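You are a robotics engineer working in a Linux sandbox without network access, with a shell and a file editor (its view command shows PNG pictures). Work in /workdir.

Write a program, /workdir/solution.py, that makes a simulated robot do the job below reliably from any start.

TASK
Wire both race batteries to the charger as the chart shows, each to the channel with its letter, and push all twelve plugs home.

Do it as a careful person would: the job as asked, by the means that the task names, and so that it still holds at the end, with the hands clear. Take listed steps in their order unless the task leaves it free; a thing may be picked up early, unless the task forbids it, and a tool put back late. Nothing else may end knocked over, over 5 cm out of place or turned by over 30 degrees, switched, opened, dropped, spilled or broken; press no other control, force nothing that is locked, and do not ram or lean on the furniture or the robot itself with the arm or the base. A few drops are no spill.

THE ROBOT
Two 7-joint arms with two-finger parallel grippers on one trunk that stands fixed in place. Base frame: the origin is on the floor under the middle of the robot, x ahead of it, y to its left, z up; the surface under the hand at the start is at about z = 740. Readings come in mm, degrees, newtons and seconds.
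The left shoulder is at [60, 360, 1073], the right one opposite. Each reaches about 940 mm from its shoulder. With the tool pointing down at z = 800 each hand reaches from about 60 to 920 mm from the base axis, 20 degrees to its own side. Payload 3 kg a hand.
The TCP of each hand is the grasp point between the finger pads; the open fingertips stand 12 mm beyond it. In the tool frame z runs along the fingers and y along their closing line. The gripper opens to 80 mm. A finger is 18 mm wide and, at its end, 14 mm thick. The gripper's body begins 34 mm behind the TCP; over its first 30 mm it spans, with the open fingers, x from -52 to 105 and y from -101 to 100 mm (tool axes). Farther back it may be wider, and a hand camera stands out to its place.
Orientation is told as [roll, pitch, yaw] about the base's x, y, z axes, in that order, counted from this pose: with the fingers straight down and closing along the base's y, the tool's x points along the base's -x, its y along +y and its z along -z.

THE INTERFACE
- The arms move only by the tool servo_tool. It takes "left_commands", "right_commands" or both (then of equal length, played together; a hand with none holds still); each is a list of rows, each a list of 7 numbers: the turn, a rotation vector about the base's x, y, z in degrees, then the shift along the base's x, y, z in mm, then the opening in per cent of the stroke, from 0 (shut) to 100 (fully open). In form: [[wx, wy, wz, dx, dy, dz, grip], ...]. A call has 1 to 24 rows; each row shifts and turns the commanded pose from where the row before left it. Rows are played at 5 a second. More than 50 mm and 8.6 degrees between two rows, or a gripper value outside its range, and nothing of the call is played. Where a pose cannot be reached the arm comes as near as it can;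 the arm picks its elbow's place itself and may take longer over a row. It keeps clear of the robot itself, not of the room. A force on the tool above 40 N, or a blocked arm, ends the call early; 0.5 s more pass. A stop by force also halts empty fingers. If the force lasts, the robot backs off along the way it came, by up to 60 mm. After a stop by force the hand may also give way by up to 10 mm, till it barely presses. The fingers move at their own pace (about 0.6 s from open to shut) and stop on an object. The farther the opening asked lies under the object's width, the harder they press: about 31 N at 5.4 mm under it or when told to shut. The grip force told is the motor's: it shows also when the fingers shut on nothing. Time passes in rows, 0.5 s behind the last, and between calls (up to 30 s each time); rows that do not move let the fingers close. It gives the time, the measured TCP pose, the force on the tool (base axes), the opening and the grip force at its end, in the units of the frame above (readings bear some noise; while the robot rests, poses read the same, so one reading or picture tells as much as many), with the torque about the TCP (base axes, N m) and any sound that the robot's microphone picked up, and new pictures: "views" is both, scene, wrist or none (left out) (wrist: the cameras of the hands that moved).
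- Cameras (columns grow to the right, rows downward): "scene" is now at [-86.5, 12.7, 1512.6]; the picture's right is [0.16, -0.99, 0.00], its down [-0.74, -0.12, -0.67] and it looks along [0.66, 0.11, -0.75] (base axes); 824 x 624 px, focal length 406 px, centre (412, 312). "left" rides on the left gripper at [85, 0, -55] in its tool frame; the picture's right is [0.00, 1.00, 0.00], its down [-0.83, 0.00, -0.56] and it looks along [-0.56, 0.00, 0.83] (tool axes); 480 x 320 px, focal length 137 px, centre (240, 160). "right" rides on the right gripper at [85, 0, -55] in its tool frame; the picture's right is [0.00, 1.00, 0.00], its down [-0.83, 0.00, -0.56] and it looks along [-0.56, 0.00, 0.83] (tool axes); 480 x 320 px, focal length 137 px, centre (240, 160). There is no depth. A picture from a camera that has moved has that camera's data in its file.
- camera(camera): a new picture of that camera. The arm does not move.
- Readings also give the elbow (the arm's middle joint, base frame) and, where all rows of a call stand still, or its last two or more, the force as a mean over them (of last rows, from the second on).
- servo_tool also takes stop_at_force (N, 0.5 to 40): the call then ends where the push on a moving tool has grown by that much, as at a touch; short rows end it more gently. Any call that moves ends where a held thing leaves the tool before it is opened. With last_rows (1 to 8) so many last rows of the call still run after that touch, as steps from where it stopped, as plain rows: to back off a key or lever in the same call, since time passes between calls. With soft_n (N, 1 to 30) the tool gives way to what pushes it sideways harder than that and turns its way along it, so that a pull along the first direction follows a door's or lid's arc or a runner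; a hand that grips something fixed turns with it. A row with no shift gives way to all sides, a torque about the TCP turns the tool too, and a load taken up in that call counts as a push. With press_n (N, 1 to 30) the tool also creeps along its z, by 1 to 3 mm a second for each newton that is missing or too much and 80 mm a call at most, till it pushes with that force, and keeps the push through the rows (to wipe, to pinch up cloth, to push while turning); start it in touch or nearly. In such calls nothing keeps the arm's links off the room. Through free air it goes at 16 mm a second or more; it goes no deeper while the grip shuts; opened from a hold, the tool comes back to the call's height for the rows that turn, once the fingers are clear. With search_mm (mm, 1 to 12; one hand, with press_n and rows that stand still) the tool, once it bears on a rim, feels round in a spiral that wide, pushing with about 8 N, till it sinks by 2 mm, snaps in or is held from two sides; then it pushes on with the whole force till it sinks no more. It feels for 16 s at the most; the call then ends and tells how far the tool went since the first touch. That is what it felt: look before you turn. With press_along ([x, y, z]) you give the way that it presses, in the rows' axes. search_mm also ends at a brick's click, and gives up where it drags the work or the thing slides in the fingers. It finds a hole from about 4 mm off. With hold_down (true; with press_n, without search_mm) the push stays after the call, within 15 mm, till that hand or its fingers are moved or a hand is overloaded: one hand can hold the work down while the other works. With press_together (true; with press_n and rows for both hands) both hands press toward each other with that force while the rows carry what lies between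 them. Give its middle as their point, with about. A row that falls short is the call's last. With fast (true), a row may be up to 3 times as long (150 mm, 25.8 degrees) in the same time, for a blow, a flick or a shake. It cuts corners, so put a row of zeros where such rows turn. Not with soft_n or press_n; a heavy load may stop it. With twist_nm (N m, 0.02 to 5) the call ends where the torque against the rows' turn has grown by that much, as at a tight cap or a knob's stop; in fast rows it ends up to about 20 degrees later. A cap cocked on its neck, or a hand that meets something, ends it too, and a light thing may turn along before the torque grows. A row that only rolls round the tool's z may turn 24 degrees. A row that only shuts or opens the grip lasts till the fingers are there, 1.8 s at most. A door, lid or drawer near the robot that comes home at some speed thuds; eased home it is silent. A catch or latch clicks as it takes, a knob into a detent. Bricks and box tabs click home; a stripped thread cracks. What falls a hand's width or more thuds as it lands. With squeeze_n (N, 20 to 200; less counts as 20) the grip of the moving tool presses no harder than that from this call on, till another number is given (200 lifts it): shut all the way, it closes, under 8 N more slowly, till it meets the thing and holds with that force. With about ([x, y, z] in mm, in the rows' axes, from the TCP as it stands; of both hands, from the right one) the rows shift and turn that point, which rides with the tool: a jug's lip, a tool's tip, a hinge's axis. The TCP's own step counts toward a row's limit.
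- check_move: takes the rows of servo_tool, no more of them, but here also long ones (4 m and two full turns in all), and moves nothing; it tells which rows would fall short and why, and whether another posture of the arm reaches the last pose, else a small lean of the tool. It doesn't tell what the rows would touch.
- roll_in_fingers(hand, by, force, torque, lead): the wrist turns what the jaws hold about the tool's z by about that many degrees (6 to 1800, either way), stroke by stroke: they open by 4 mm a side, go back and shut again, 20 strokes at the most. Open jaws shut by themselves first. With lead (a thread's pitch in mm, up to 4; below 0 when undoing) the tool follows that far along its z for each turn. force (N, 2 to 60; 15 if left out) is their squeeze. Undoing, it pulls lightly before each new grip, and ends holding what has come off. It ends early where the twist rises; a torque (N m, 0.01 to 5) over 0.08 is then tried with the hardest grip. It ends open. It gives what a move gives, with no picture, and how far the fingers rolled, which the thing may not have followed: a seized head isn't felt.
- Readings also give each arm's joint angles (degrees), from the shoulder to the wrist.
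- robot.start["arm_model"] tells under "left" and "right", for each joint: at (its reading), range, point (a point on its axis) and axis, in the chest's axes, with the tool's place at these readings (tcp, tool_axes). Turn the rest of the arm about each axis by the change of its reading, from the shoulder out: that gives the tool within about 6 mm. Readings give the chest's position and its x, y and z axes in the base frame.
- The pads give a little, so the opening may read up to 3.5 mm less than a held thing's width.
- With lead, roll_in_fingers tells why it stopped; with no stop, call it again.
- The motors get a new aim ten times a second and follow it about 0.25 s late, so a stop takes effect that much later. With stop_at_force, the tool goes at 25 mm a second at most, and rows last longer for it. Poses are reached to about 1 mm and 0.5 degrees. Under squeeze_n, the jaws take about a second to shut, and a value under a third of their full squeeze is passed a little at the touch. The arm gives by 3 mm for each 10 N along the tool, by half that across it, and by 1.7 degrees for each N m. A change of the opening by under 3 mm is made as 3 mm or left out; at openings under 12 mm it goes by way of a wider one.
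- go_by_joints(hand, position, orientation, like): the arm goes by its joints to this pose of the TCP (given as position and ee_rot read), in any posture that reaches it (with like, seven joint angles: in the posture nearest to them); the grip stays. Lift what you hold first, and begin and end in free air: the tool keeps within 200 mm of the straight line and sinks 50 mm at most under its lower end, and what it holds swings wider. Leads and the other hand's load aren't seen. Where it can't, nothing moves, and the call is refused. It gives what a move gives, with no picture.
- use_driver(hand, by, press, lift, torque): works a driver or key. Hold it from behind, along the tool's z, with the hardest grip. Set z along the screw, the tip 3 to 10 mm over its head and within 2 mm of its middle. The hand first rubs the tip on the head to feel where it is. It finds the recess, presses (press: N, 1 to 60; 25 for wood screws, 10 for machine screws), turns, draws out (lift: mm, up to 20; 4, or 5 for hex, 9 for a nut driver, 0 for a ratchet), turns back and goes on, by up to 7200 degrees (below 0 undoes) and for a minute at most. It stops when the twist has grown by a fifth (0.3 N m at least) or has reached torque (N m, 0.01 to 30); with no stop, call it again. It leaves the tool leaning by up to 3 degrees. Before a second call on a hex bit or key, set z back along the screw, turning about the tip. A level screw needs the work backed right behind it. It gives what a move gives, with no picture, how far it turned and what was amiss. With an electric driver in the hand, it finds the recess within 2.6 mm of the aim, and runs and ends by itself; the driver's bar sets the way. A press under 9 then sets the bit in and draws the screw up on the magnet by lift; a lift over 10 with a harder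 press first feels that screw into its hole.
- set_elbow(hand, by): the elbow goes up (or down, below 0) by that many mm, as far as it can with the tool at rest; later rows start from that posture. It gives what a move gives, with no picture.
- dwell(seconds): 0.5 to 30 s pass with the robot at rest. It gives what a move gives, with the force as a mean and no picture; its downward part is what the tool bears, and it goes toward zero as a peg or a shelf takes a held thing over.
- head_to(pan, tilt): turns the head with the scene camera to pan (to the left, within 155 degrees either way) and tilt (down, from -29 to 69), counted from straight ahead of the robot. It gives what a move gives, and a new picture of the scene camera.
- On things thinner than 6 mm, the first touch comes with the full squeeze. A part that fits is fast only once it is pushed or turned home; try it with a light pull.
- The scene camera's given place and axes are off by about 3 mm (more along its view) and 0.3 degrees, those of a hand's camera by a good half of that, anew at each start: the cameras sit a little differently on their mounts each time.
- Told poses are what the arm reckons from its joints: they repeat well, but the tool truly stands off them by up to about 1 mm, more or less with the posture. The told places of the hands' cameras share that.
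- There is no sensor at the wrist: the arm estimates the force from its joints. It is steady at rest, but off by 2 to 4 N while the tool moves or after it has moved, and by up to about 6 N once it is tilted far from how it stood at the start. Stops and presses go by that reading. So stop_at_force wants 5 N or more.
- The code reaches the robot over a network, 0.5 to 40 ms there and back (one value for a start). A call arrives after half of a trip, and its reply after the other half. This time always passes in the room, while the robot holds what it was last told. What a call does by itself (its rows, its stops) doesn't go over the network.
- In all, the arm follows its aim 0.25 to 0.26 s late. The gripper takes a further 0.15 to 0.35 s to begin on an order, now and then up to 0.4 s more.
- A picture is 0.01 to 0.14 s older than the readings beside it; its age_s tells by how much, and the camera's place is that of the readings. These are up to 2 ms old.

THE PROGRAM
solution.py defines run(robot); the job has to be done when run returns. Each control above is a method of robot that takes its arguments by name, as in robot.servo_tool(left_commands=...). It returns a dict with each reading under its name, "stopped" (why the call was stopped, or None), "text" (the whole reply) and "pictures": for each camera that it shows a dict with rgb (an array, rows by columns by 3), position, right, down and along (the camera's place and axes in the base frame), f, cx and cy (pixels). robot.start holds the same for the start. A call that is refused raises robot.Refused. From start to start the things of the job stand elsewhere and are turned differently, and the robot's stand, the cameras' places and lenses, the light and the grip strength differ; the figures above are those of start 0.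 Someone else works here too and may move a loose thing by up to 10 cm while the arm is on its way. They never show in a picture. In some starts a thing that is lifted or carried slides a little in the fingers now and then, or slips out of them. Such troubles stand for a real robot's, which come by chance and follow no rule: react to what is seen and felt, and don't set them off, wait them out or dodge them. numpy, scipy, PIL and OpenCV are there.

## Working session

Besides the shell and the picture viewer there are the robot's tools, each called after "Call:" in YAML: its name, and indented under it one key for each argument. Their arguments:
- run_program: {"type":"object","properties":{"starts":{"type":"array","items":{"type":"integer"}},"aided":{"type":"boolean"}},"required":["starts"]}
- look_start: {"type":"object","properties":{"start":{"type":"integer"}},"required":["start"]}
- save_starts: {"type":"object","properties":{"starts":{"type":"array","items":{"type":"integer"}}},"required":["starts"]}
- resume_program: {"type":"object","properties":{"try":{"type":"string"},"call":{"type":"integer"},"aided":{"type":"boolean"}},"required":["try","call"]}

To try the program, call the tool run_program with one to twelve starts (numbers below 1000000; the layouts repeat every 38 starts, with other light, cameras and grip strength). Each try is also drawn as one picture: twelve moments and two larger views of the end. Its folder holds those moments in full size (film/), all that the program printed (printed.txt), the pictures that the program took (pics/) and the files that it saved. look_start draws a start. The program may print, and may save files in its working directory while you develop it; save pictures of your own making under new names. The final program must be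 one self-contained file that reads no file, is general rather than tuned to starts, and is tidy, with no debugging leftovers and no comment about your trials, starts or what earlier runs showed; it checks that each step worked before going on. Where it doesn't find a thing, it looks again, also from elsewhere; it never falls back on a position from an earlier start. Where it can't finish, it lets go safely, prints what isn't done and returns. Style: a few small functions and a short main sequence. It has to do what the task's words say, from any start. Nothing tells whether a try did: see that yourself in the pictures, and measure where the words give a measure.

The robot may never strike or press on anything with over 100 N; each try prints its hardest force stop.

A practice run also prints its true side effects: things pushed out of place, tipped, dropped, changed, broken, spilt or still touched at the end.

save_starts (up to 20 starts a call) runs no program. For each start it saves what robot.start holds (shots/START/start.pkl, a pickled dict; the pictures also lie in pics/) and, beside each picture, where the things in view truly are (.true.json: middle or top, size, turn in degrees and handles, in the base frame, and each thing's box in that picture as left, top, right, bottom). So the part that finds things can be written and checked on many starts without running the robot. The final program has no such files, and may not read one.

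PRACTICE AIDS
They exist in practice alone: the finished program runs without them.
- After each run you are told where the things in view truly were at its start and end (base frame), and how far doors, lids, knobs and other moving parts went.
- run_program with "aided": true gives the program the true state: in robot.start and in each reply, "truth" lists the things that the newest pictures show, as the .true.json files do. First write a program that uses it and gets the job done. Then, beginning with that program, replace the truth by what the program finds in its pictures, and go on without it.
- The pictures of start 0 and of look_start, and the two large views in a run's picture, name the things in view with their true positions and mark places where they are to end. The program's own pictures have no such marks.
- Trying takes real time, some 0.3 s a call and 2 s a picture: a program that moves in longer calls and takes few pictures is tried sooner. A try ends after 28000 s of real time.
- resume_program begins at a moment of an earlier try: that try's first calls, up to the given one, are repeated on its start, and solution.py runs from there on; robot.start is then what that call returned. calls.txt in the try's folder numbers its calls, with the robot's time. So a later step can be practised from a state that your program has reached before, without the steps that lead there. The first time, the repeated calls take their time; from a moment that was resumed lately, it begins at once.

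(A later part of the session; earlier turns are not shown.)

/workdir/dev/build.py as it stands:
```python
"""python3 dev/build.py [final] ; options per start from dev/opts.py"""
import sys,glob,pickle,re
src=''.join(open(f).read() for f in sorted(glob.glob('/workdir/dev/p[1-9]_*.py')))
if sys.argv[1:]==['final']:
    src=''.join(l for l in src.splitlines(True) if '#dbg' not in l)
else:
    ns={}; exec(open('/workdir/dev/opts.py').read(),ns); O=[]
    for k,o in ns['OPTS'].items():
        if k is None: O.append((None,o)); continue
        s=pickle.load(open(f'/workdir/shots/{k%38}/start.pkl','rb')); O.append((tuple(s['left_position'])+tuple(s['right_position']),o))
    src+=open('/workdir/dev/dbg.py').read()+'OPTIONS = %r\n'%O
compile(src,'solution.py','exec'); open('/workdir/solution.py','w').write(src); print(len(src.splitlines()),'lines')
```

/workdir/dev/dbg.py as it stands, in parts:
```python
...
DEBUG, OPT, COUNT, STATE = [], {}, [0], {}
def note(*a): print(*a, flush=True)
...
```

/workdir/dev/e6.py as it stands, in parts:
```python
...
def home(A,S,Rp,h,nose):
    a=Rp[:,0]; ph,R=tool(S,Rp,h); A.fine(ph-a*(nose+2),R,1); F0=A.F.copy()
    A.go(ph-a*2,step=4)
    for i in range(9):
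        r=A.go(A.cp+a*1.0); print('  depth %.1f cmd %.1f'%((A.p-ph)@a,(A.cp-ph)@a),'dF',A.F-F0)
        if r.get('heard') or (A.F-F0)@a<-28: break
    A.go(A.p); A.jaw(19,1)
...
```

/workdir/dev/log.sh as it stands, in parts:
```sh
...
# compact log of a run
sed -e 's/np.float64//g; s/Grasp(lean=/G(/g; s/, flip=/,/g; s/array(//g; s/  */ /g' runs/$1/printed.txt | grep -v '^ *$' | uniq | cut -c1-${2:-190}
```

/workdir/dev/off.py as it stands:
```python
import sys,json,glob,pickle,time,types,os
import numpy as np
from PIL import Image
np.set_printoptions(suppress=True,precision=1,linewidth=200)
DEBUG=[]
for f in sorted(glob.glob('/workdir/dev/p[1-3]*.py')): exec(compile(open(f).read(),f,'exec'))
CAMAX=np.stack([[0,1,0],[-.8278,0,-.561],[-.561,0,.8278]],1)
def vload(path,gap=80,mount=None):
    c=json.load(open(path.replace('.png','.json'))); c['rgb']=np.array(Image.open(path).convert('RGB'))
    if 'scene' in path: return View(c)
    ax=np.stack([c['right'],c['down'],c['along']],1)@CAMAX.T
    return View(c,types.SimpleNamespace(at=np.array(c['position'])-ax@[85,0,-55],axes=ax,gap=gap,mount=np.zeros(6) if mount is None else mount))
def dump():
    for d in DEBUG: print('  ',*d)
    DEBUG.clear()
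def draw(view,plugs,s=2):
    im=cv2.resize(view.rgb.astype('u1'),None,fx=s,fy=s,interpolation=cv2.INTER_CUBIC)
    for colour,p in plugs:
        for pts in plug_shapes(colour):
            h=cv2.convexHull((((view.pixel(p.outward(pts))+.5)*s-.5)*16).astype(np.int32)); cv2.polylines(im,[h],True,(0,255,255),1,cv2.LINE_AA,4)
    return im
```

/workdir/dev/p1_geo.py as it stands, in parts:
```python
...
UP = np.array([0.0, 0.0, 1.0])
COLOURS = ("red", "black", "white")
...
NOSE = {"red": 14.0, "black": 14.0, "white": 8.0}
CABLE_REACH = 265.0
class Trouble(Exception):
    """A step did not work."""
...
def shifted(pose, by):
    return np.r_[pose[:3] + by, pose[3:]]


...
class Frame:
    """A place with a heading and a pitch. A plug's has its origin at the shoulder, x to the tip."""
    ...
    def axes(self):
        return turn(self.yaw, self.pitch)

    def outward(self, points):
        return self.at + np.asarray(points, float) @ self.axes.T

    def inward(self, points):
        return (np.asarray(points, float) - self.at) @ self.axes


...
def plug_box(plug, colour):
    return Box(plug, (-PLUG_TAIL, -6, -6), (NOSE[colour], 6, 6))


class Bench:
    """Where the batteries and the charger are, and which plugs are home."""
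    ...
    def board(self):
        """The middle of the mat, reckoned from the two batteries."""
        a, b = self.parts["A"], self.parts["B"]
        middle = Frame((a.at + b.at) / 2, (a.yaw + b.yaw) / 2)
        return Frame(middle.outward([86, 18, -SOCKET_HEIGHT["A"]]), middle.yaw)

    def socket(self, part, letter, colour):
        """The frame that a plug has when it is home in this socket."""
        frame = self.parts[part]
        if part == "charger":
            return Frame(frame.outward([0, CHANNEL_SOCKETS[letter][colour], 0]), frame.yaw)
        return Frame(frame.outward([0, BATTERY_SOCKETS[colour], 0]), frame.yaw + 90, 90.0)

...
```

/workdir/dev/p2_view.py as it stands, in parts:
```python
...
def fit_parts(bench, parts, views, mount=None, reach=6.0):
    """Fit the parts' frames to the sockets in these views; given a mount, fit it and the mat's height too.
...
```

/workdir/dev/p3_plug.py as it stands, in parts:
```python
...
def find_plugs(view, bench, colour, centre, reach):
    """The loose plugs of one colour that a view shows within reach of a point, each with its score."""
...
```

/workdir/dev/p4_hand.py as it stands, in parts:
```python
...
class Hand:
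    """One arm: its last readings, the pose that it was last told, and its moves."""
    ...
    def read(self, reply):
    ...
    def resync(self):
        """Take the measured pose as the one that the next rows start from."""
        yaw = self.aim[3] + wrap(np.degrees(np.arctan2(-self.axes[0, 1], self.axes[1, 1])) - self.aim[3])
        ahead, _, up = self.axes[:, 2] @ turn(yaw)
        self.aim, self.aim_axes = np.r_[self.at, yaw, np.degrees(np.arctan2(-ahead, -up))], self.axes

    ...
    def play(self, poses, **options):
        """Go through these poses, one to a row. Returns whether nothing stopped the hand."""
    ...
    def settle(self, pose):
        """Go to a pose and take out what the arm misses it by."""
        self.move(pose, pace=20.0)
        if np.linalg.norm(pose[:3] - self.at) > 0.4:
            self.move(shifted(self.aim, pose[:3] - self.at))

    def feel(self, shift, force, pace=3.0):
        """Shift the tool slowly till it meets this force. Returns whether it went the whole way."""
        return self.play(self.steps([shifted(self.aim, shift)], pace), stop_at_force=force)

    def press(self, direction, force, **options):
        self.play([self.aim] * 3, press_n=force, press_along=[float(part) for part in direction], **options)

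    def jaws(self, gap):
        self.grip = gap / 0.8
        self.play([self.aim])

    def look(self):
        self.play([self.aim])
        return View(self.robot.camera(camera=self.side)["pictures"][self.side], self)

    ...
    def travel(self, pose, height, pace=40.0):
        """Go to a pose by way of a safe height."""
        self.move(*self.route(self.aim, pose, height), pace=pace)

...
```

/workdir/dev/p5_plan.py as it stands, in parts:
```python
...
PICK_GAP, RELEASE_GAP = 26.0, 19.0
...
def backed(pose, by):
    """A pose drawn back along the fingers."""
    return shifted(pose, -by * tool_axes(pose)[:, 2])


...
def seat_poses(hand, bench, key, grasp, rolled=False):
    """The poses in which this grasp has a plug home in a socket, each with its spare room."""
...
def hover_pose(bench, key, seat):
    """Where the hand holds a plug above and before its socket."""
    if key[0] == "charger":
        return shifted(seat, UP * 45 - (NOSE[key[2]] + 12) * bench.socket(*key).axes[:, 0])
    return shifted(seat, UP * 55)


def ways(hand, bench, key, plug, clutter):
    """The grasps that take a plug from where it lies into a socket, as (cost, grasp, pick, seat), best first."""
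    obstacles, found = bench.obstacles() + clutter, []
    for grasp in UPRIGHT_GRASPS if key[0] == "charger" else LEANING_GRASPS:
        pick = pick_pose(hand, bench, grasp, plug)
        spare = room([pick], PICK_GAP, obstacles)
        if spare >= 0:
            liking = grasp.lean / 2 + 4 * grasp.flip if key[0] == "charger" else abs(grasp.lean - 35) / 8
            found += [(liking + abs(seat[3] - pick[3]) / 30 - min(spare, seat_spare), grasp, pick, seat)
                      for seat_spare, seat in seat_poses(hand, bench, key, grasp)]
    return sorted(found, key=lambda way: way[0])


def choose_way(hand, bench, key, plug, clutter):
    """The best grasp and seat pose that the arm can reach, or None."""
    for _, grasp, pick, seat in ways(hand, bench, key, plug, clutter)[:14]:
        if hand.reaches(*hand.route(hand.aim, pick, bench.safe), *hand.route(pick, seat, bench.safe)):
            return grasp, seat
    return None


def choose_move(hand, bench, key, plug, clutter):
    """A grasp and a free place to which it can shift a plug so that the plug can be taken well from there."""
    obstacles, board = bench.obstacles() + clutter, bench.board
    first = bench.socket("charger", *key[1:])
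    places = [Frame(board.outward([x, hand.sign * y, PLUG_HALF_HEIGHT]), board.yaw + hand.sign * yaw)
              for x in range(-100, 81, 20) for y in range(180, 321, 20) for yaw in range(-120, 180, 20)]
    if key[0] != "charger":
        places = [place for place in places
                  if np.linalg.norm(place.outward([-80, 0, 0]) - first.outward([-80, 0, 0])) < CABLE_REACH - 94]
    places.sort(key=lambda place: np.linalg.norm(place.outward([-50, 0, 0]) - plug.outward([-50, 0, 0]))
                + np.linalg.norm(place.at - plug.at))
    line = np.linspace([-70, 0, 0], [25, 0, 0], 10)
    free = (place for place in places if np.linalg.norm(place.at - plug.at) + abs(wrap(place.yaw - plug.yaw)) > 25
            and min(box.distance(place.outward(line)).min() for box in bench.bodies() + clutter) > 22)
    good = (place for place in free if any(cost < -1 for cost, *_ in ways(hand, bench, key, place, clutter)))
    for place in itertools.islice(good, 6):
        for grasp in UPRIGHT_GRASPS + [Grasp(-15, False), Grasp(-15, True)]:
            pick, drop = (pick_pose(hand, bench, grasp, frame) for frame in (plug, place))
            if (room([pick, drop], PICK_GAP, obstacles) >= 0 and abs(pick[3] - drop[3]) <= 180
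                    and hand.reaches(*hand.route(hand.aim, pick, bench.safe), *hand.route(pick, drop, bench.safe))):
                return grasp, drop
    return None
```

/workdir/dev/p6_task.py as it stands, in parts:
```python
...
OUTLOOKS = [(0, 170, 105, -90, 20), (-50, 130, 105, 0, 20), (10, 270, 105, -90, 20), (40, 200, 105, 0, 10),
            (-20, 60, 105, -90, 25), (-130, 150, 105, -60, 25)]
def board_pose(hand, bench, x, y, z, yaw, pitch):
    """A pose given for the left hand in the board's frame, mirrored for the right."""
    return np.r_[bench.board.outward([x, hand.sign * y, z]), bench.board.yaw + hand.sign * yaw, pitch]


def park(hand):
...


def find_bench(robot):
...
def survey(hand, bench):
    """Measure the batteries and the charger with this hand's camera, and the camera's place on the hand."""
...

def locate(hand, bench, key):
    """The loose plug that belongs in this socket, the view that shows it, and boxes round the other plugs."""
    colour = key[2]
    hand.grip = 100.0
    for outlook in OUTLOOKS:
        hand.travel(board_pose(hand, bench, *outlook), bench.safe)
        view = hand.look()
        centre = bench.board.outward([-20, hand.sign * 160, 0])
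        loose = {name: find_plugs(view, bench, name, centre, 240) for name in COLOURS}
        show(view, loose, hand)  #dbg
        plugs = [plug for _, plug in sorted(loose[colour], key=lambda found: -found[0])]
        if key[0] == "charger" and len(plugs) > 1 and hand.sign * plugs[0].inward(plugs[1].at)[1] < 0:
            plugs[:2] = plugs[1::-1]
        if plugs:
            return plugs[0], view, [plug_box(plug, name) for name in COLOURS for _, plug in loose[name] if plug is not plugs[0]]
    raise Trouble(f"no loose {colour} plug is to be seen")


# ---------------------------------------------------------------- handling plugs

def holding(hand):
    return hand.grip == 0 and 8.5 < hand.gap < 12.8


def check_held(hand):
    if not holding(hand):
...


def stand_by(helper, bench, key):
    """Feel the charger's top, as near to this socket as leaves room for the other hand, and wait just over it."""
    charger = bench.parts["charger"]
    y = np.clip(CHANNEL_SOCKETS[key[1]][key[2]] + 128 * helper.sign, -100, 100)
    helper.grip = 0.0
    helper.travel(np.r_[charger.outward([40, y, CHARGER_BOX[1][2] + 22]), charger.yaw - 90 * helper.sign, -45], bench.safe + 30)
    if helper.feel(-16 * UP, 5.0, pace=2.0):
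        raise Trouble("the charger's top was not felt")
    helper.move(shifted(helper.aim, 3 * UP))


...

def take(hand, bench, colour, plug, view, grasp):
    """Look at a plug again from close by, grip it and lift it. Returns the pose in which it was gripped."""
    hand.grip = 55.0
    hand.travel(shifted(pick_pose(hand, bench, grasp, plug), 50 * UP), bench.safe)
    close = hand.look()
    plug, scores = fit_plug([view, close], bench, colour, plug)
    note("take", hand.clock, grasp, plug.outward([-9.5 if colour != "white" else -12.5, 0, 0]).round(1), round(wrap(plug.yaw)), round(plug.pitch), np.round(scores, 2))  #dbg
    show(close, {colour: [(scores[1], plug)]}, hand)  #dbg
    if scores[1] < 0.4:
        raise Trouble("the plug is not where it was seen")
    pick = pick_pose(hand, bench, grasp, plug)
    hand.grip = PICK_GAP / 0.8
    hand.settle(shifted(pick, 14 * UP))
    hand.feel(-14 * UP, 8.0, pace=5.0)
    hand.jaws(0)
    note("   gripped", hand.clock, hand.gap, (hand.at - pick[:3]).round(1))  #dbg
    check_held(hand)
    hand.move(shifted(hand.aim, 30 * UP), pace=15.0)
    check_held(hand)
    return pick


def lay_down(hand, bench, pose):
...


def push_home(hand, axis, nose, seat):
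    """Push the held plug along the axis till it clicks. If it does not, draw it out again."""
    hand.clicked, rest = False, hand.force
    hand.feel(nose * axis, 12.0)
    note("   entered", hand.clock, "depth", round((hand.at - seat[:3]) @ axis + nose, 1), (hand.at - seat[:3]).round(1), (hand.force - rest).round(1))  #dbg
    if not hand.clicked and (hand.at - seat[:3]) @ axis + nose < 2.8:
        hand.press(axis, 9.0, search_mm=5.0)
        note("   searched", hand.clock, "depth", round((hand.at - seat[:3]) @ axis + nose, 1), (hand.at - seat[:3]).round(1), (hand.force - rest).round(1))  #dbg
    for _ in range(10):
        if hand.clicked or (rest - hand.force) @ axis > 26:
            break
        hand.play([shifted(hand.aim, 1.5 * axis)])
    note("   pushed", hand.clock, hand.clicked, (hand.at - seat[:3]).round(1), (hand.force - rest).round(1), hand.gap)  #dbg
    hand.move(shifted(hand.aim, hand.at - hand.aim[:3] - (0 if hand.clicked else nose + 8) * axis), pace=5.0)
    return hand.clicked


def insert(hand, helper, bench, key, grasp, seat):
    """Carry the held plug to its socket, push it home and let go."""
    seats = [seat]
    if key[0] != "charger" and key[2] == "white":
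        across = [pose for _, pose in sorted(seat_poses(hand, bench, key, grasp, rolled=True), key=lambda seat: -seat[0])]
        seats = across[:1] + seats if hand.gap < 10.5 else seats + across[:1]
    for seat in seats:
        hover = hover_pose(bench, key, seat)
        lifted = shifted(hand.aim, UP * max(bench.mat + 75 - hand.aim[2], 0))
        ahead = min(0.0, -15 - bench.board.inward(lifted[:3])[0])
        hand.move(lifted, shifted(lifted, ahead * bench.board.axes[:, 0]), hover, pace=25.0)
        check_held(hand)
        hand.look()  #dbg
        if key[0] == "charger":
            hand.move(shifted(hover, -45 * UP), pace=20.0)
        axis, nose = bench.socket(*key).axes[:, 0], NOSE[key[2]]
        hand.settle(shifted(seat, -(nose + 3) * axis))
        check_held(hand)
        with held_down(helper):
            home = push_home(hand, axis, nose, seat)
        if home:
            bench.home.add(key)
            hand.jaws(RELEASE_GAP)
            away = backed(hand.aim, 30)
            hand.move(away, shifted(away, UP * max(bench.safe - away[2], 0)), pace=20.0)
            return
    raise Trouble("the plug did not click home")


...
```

View /workdir/v/m.png

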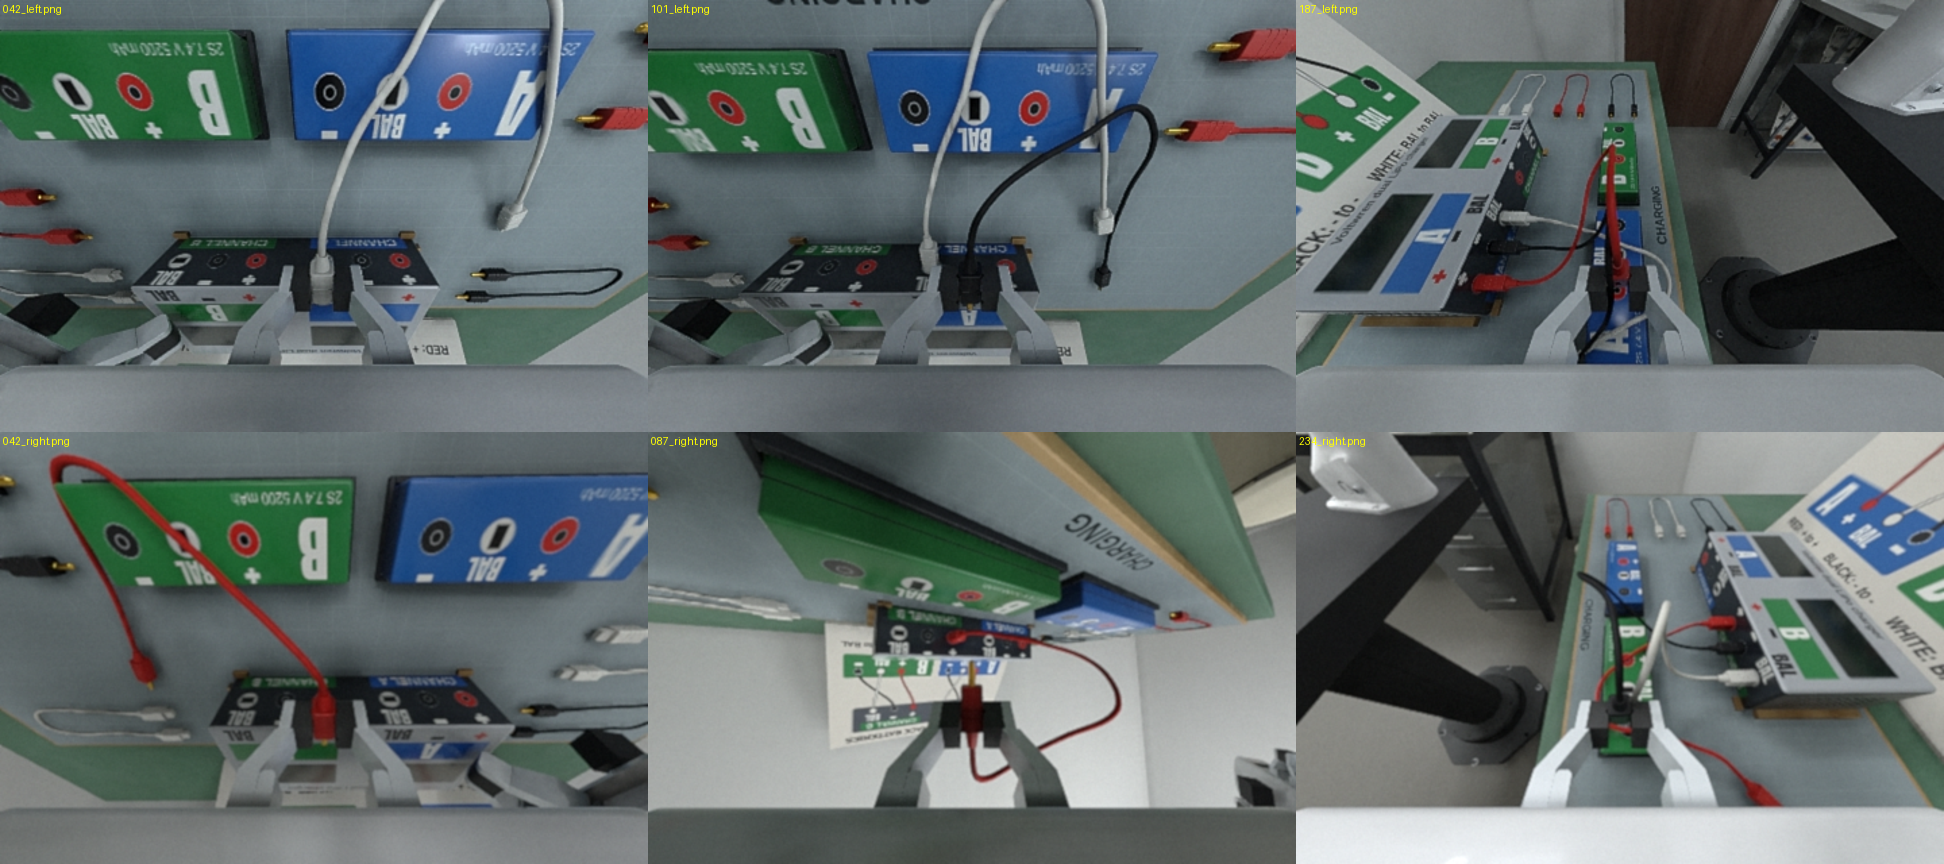

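```bash
cd /workdir; cp -r dev dev_old1; cat > dev/t2.py <<'EOF'
exec(open('/workdir/dev/off.py').read())
for f in ('p4_hand','p5_plan'): exec(open(f'/workdir/dev/{f}.py').read())
b=Bench({'A':Frame(np.array([615.1,126.8,774.3]),-1.2),'B':Frame(np.array([611.9,-37.6,774.3]),-1.2),'charger':Frame(np.array([730.5,60.7,780.9]),-1.2)})
h=Hand.__new__(Hand); h.sign=1
X={'A':{'red':(-112,-70),'white':(-15,27),'black':(83,125)},'B':{'black':(-112,-70),'red':(-15,27),'white':(83,125)}}
def show(key,x,y,yaw):
    t=time.time(); w=ways(h,b,key,Frame(b.board.outward([x,h.sign*y,5.5]),h.sign*yaw),[])
    print(key,x,y,yaw,len(w),[(round(c,1),g.lean,int(g.flip),round(s[3])) for c,g,p,s in w[:7]],'%.2f'%(time.time()-t))
for s,L,o in ((1,'A',('white','red','black')),(-1,'B',('white','black','red')),(-1,'B',('red','white','black'))):
  h.sign=s; b.home=set()
  for c in o:
    for x in X[L][c]: show((L,L,c),x,206,-90)
    b.home.add((L,L,c))
  for c in o:
    for x,y,yaw in [(0,200,30),(20,200,90)]: show(('charger',L,c),x,y,yaw)
    b.home.add(('charger',L,c))
EOF
python3 dev/t2.py | sed 's/np.float64//g'
```

```text
('A', 'A', 'white') -15 206 -90 2 [((-0.1), 45, 1, -91), ((6.7), 50, 1, -91)] 0.06
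('A', 'A', 'white') 27 206 -90 2 [((-0.1), 45, 1, -91), ((6.7), 50, 1, -91)] 0.07
('A', 'A', 'red') -112 206 -90 25 [((-7.1), 25, 0, -181), ((-4.6), 25, 0, -211), ((-4.1), 40, 1, -1), ((-3.1), 40, 1, -31), ((-3.1), 30, 0, -181), ((-3.1), 45, 1, -1), ((-2.1), 30, 0, -211)] 0.29
('A', 'A', 'red') -70 206 -90 25 [((-7.1), 25, 0, -181), ((-4.6), 25, 0, -211), ((-4.1), 40, 1, -1), ((-3.1), 40, 1, -31), ((-3.1), 30, 0, -181), ((-3.1), 45, 1, -1), ((-2.1), 30, 0, -211)] 0.29
('A', 'A', 'black') 83 206 -90 15 [((-6.0), 25, 0, -151), ((-5.0), 25, 0, -181), ((-4.1), 30, 0, -151), ((-3.2), 40, 1, 29), ((-3.1), 30, 0, -181), ((-2.2), 45, 1, 59), ((-2.2), 40, 1, -1)] 0.34
('A', 'A', 'black') 125 206 -90 0 [] 0.03
('charger', 'A', 'white') 0 200 30 0 [] 0.02
('charger', 'A', 'white') 20 200 90 3 [((-5.0), 0, 1, -181), ((1.7), 0, 0, -1), ((4.0), 10, 1, -181)] 0.03
('charger', 'A', 'red') 0 200 30 0 [] 0.02
('charger', 'A', 'red') 20 200 90 3 [((-5.0), 0, 1, -181), ((1.7), 0, 0, -1), ((4.0), 10, 1, -181)] 0.03
('charger', 'A', 'black') 0 200 30 0 [] 0.02
('charger', 'A', 'black') 20 200 90 3 [((-5.0), 0, 1, -181), ((1.7), 0, 0, -1), ((4.0), 10, 1, -181)] 0.03
('B', 'B', 'white') 83 206 -90 5 [((0.1), 25, 0, -91), ((0.6), 30, 0, -91), ((2.7), 20, 0, -91), ((5.0), 45, 1, 89), ((7.1), 50, 1, 89)] 0.08
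('B', 'B', 'white') 125 206 -90 0 [] 0.02
('B', 'B', 'black') -112 206 -90 29 [((-7.1), 25, 0, 179), ((-6.0), 25, 0, 209), ((-5.0), 25, 0, 239), ((-4.2), 40, 1, -1), ((-3.9), 25, 0, -91), ((-3.2), 40, 1, 29), ((-3.2), 30, 0, 179)] 0.31
('B', 'B', 'black') -70 206 -90 29 [((-7.1), 25, 0, 179), ((-6.0), 25, 0, 209), ((-5.0), 25, 0, 239), ((-4.2), 40, 1, -1), ((-3.9), 25, 0, -91), ((-3.2), 40, 1, 29), ((-3.2), 30, 0, 179)] 0.30
('B', 'B', 'red') -15 206 -90 16 [((-7.1), 25, 0, 179), ((-6.4), 25, 0, 149), ((-5.2), 40, 1, -31), ((-4.2), 40, 1, -1), ((-4.2), 30, 0, 149), ((-4.2), 45, 1, -31), ((-3.2), 30, 0, 179)] 0.35
('B', 'B', 'red') 27 206 -90 16 [((-7.1), 25, 0, 179), ((-6.4), 25, 0, 149), ((-5.2), 40, 1, -31), ((-4.2), 40, 1, -1), ((-4.2), 30, 0, 149), ((-4.2), 45, 1, -31), ((-3.2), 30, 0, 179)] 0.36
('charger', 'B', 'white') 0 200 30 0 [] 0.02
('charger', 'B', 'white') 20 200 90 3 [((-5.0), 0, 1, 179), ((1.6), 0, 0, -1), ((3.8), 10, 1, 179)] 0.03
('charger', 'B', 'black') 0 200 30 0 [] 0.02
('charger', 'B', 'black') 20 200 90 3 [((-5.0), 0, 1, 179), ((1.6), 0, 0, -1), ((3.8), 10, 1, 179)] 0.04
('charger', 'B', 'red') 0 200 30 0 [] 0.02
('charger', 'B', 'red') 20 200 90 3 [((-5.0), 0, 1, 179), ((1.6), 0, 0, -1), ((3.8), 10, 1, 179)] 0.03
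('B', 'B', 'red') -15 206 -90 26 [((-7.1), 25, 0, 179), ((-6.4), 25, 0, 149), ((-5.2), 40, 1, -31), ((-4.4), 25, 0, 209), ((-4.2), 40, 1, -1), ((-4.2), 30, 0, 149), ((-4.2), 45, 1, -31)] 0.34
('B', 'B', 'red') 27 206 -90 26 [((-7.1), 25, 0, 179), ((-6.4), 25, 0, 149), ((-5.2), 40, 1, -31), ((-4.4), 25, 0, 209), ((-4.2), 40, 1, -1), ((-4.2), 30, 0, 149), ((-4.2), 45, 1, -31)] 0.32
('B', 'B', 'white') 83 206 -90 5 [((0.1), 25, 0, -91), ((0.6), 30, 0, -91), ((2.7), 20, 0, -91), ((5.0), 45, 1, 89), ((7.1), 50, 1, 89)] 0.06
('B', 'B', 'white') 125 206 -90 0 [] 0.02
('B', 'B', 'black') -112 206 -90 29 [((-7.1), 25, 0, 179), ((-6.0), 25, 0, 209), ((-5.0), 25, 0, 239), ((-4.2), 40, 1, -1), ((-3.9), 25, 0, -91), ((-3.2), 40, 1, 29), ((-3.2), 30, 0, 179)] 0.25
('B', 'B', 'black') -70 206 -90 29 [((-7.1), 25, 0, 179), ((-6.0), 25, 0, 209), ((-5.0), 25, 0, 239), ((-4.2), 40, 1, -1), ((-3.9), 25, 0, -91), ((-3.2), 40, 1, 29), ((-3.2), 30, 0, 179)] 0.26
('charger', 'B', 'red') 0 200 30 0 [] 0.01
('charger', 'B', 'red') 20 200 90 3 [((-5.0), 0, 1, 179), ((1.6), 0, 0, -1), ((3.8), 10, 1, 179)] 0.02
('charger', 'B', 'white') 0 200 30 0 [] 0.01
('charger', 'B', 'white') 20 200 90 3 [((-5.0), 0, 1, 179), ((1.6), 0, 0, -1), ((3.8), 10, 1, 179)] 0.02
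('charger', 'B', 'black') 0 200 30 0 [] 0.02
('charger', 'B', 'black') 20 200 90 3 [((-5.0), 0, 1, 179), ((1.6), 0, 0, -1), ((3.8), 10, 1, 179)] 0.03
```

```bash
cd /workdir; python3 - <<'EOF'
import re
s=open('dev/p6_task.py').read()
a=s.index('def locate('); b=s.index('# ---------------------------------------------------------------- handling plugs')
s=s[:a]+'''def check_part(hand, bench, key):
    """Measure a socket's part again, as pushes may have shifted the board."""
    hand.grip = 100.0
    y = hand.sign * bench.board.inward(bench.socket(*key).at)[1]
    hand.travel(board_pose(hand, bench, -30, y, 105, 0, 0), bench.safe)
    view = hand.look()
    before = bench.parts[key[0]]  #dbg
    seen = fit_parts(bench, [key[0]], [view], reach=8.0)
    note("check", hand.clock, seen, (bench.parts[key[0]].at - before.at).round(1), round(bench.parts[key[0]].yaw - before.yaw, 1))  #dbg
    show(view, {}, hand)  #dbg


def locate(hand, bench, key):
    """The loose plugs of this socket's colour, the view that shows them, and boxes round all loose plugs."""
    colour = key[2]
    hand.grip = 100.0
    for outlook in OUTLOOKS:
        hand.travel(board_pose(hand, bench, *outlook), bench.safe)
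        view = hand.look()
        centre = bench.board.outward([-20, hand.sign * 160, 0])
        loose = {name: find_plugs(view, bench, name, centre, 240) for name in COLOURS}
        show(view, loose, hand)  #dbg
        count = sum((part, *key[1:]) not in bench.home for part in (key[1], "charger"))
        plugs = [plug for _, plug in sorted(loose[colour], key=lambda found: -found[0])][:count]
        plugs.sort(key=lambda plug: plug.at[0])
        if plugs:
            return plugs[0], view, [plug_box(plug, name) for name in COLOURS for _, plug in loose[name] if plug is not plugs[0]]
    raise Trouble(f"no loose {colour} plug is to be seen")


'''+s[b:]
a=s.index('def stand_by('); b=s.index('def take(')
s=s[:a]+s[b:]
a=s.index('def push_home('); 
s=s[:a]+'''def push_home(hand, axis, nose, seat):
    """Push the held plug along the axis till it clicks. If it does not, draw it out again."""
    def depth():
        return (hand.at - seat[:3]) @ axis + nose

    hand.clicked, rest = False, hand.force
    for _ in range(2):
        if not hand.clicked and depth() < 2.8:
            hand.feel((nose + 1 - depth()) * axis, 11.0)
            note("   entered", hand.clock, "depth", round(depth(), 1), (hand.at - seat[:3]).round(1), (hand.force - rest).round(1))  #dbg
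    if not hand.clicked and depth() < 2.8:
        hand.press(axis, 9.0, search_mm=5.0)
        note("   searched", hand.clock, "depth", round(depth(), 1), (hand.at - seat[:3]).round(1), (hand.force - rest).round(1))  #dbg
    for stroke in (8.0, 10.0, 11.0):
        if hand.clicked or depth() < 2.8:
            break
        hand.resync()
        hand.play([shifted(hand.aim, stroke * axis)])
        note("   pushed", hand.clock, hand.clicked, (hand.at - seat[:3]).round(1), (hand.force - rest).round(1), hand.gap)  #dbg
        hand.resync()
        hand.play([hand.aim])
    if not hand.clicked:
        hand.move(shifted(hand.aim, -(nose + 8) * axis), pace=5.0)
    return hand.clicked


def insert(hand, bench, key, grasp, seat):
    """Carry the held plug to its socket, push it home and let go."""
    seats = [seat]
    if key[0] != "charger" and key[2] == "white":
        across = [pose for _, pose in sorted(seat_poses(hand, bench, key, grasp, rolled=True), key=lambda seat: -seat[0])]
        seats = across[:1] + seats if hand.gap < 10.5 else seats + across[:1]
    for seat in seats:
        hover = hover_pose(bench, key, seat)
        hand.move(shifted(hand.aim, UP * max(bench.mat + 85 - hand.aim[2], 0)), hover, pace=25.0)
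        check_held(hand)
        show(hand.look(), {}, hand)  #dbg
        if key[0] == "charger":
            hand.move(shifted(hover, -45 * UP), pace=20.0)
        axis, nose = bench.socket(*key).axes[:, 0], NOSE[key[2]]
        hand.settle(shifted(seat, -(nose + 3) * axis))
        check_held(hand)
        if push_home(hand, axis, nose, seat):
            bench.home.add(key)
            hand.jaws(RELEASE_GAP)
            away = backed(hand.aim, 30)
            hand.move(away, shifted(away, UP * max(bench.safe - away[2], 0)), pace=20.0)
            return
    raise Trouble("the plug did not click home")


def try_plug(hand, bench, key):
    """Put a plug home; or, where it lies too awkwardly for that, shift it to a better place."""
    if any(home[0] == "charger" for home in bench.home):
        check_part(hand, bench, key)
    plug, view, clutter = locate(hand, bench, key)
    way = choose_way(hand, bench, key, plug, clutter)
    move = None if way else choose_move(hand, bench, key, plug, clutter)
    note("plan", key, way, move)  #dbg
    if not (way or move):
        return True
    grasp, goal = way or move
    pick = take(hand, bench, key[2], plug, view, grasp)
    try:
        insert(hand, bench, key, grasp, goal) if way else lay_down(hand, bench, goal)
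    except Trouble:
        if holding(hand):
            lay_down(hand, bench, pick)
        raise


def connect(hand, bench, key):
    for _ in range(2):
        try:
            if try_plug(hand, bench, key): return
        except Trouble as trouble:
            print(f"{key[2]} plug of {key[1]}: {trouble}")
            hand.jaws(PICK_GAP)
        if key in bench.home:
            return


def run(robot):
    left, right = Hand(robot, "left"), Hand(robot, "right")
    park(left)
    park(right)
    bench = find_bench(robot)
    for letter, hand in (("A", left), ("B", right)):
        if letter not in OPT: continue  #dbg
        survey(hand, bench)
        for word in OPT[letter].split():
            connect(hand, bench, ("charger" if word[0] == "c" else letter, letter, {"r": "red", "b": "black", "w": "white"}[word[1]]))
        park(hand)
    robot.camera(camera="scene")  #dbg
    print("home:", len(bench.home), sorted(bench.home))
'''
open('dev/p6_task.py','w').write(s)
s=open('dev/p5_plan.py').read()
s=s.replace('else abs(grasp.lean - 35) / 8','else abs(grasp.lean - 35) / 8 + 20 * (grasp.flip != OPT.get("flip", grasp.flip))')
s=s.replace('''first = bench.socket("charger", *key[1:])''','''first = bench.socket(key[1], *key[1:])''').replace('''    if key[0] != "charger":
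        places''','''    if key[0] == "charger":
        places''').replace('np.linalg.norm(place.outward([-80, 0, 0]) - first.outward([-80, 0, 0])) < CABLE_REACH - 94','np.linalg.norm(place.outward([-80, 0, 0]) - first.at) < 150')
open('dev/p5_plan.py','w').write(s)
EOF
cat > dev/opts.py <<'EOF'
OPTS={1:{'A':'bw br bb cr cw cb','flip':True},2:{'A':'bw cw br cr bb cb','flip':True},
3:{'A':'bw br bb cr cw cb','flip':False},4:{'A':'bb cb bw cw br cr','flip':False},
5:{'B':'br bw bb cr cb cw','flip':True},6:{'B':'br cr bw cw bb cb','flip':True},
7:{'B':'bw bb br cr cb cw','flip':False},8:{'B':'br cr bw cw bb cb','flip':False}}
EOF
sed -i 's/^DEBUG=\[\]/DEBUG=[]; OPT={}/' dev/off.py; python3 dev/build.py
```

```text
959 lines
```

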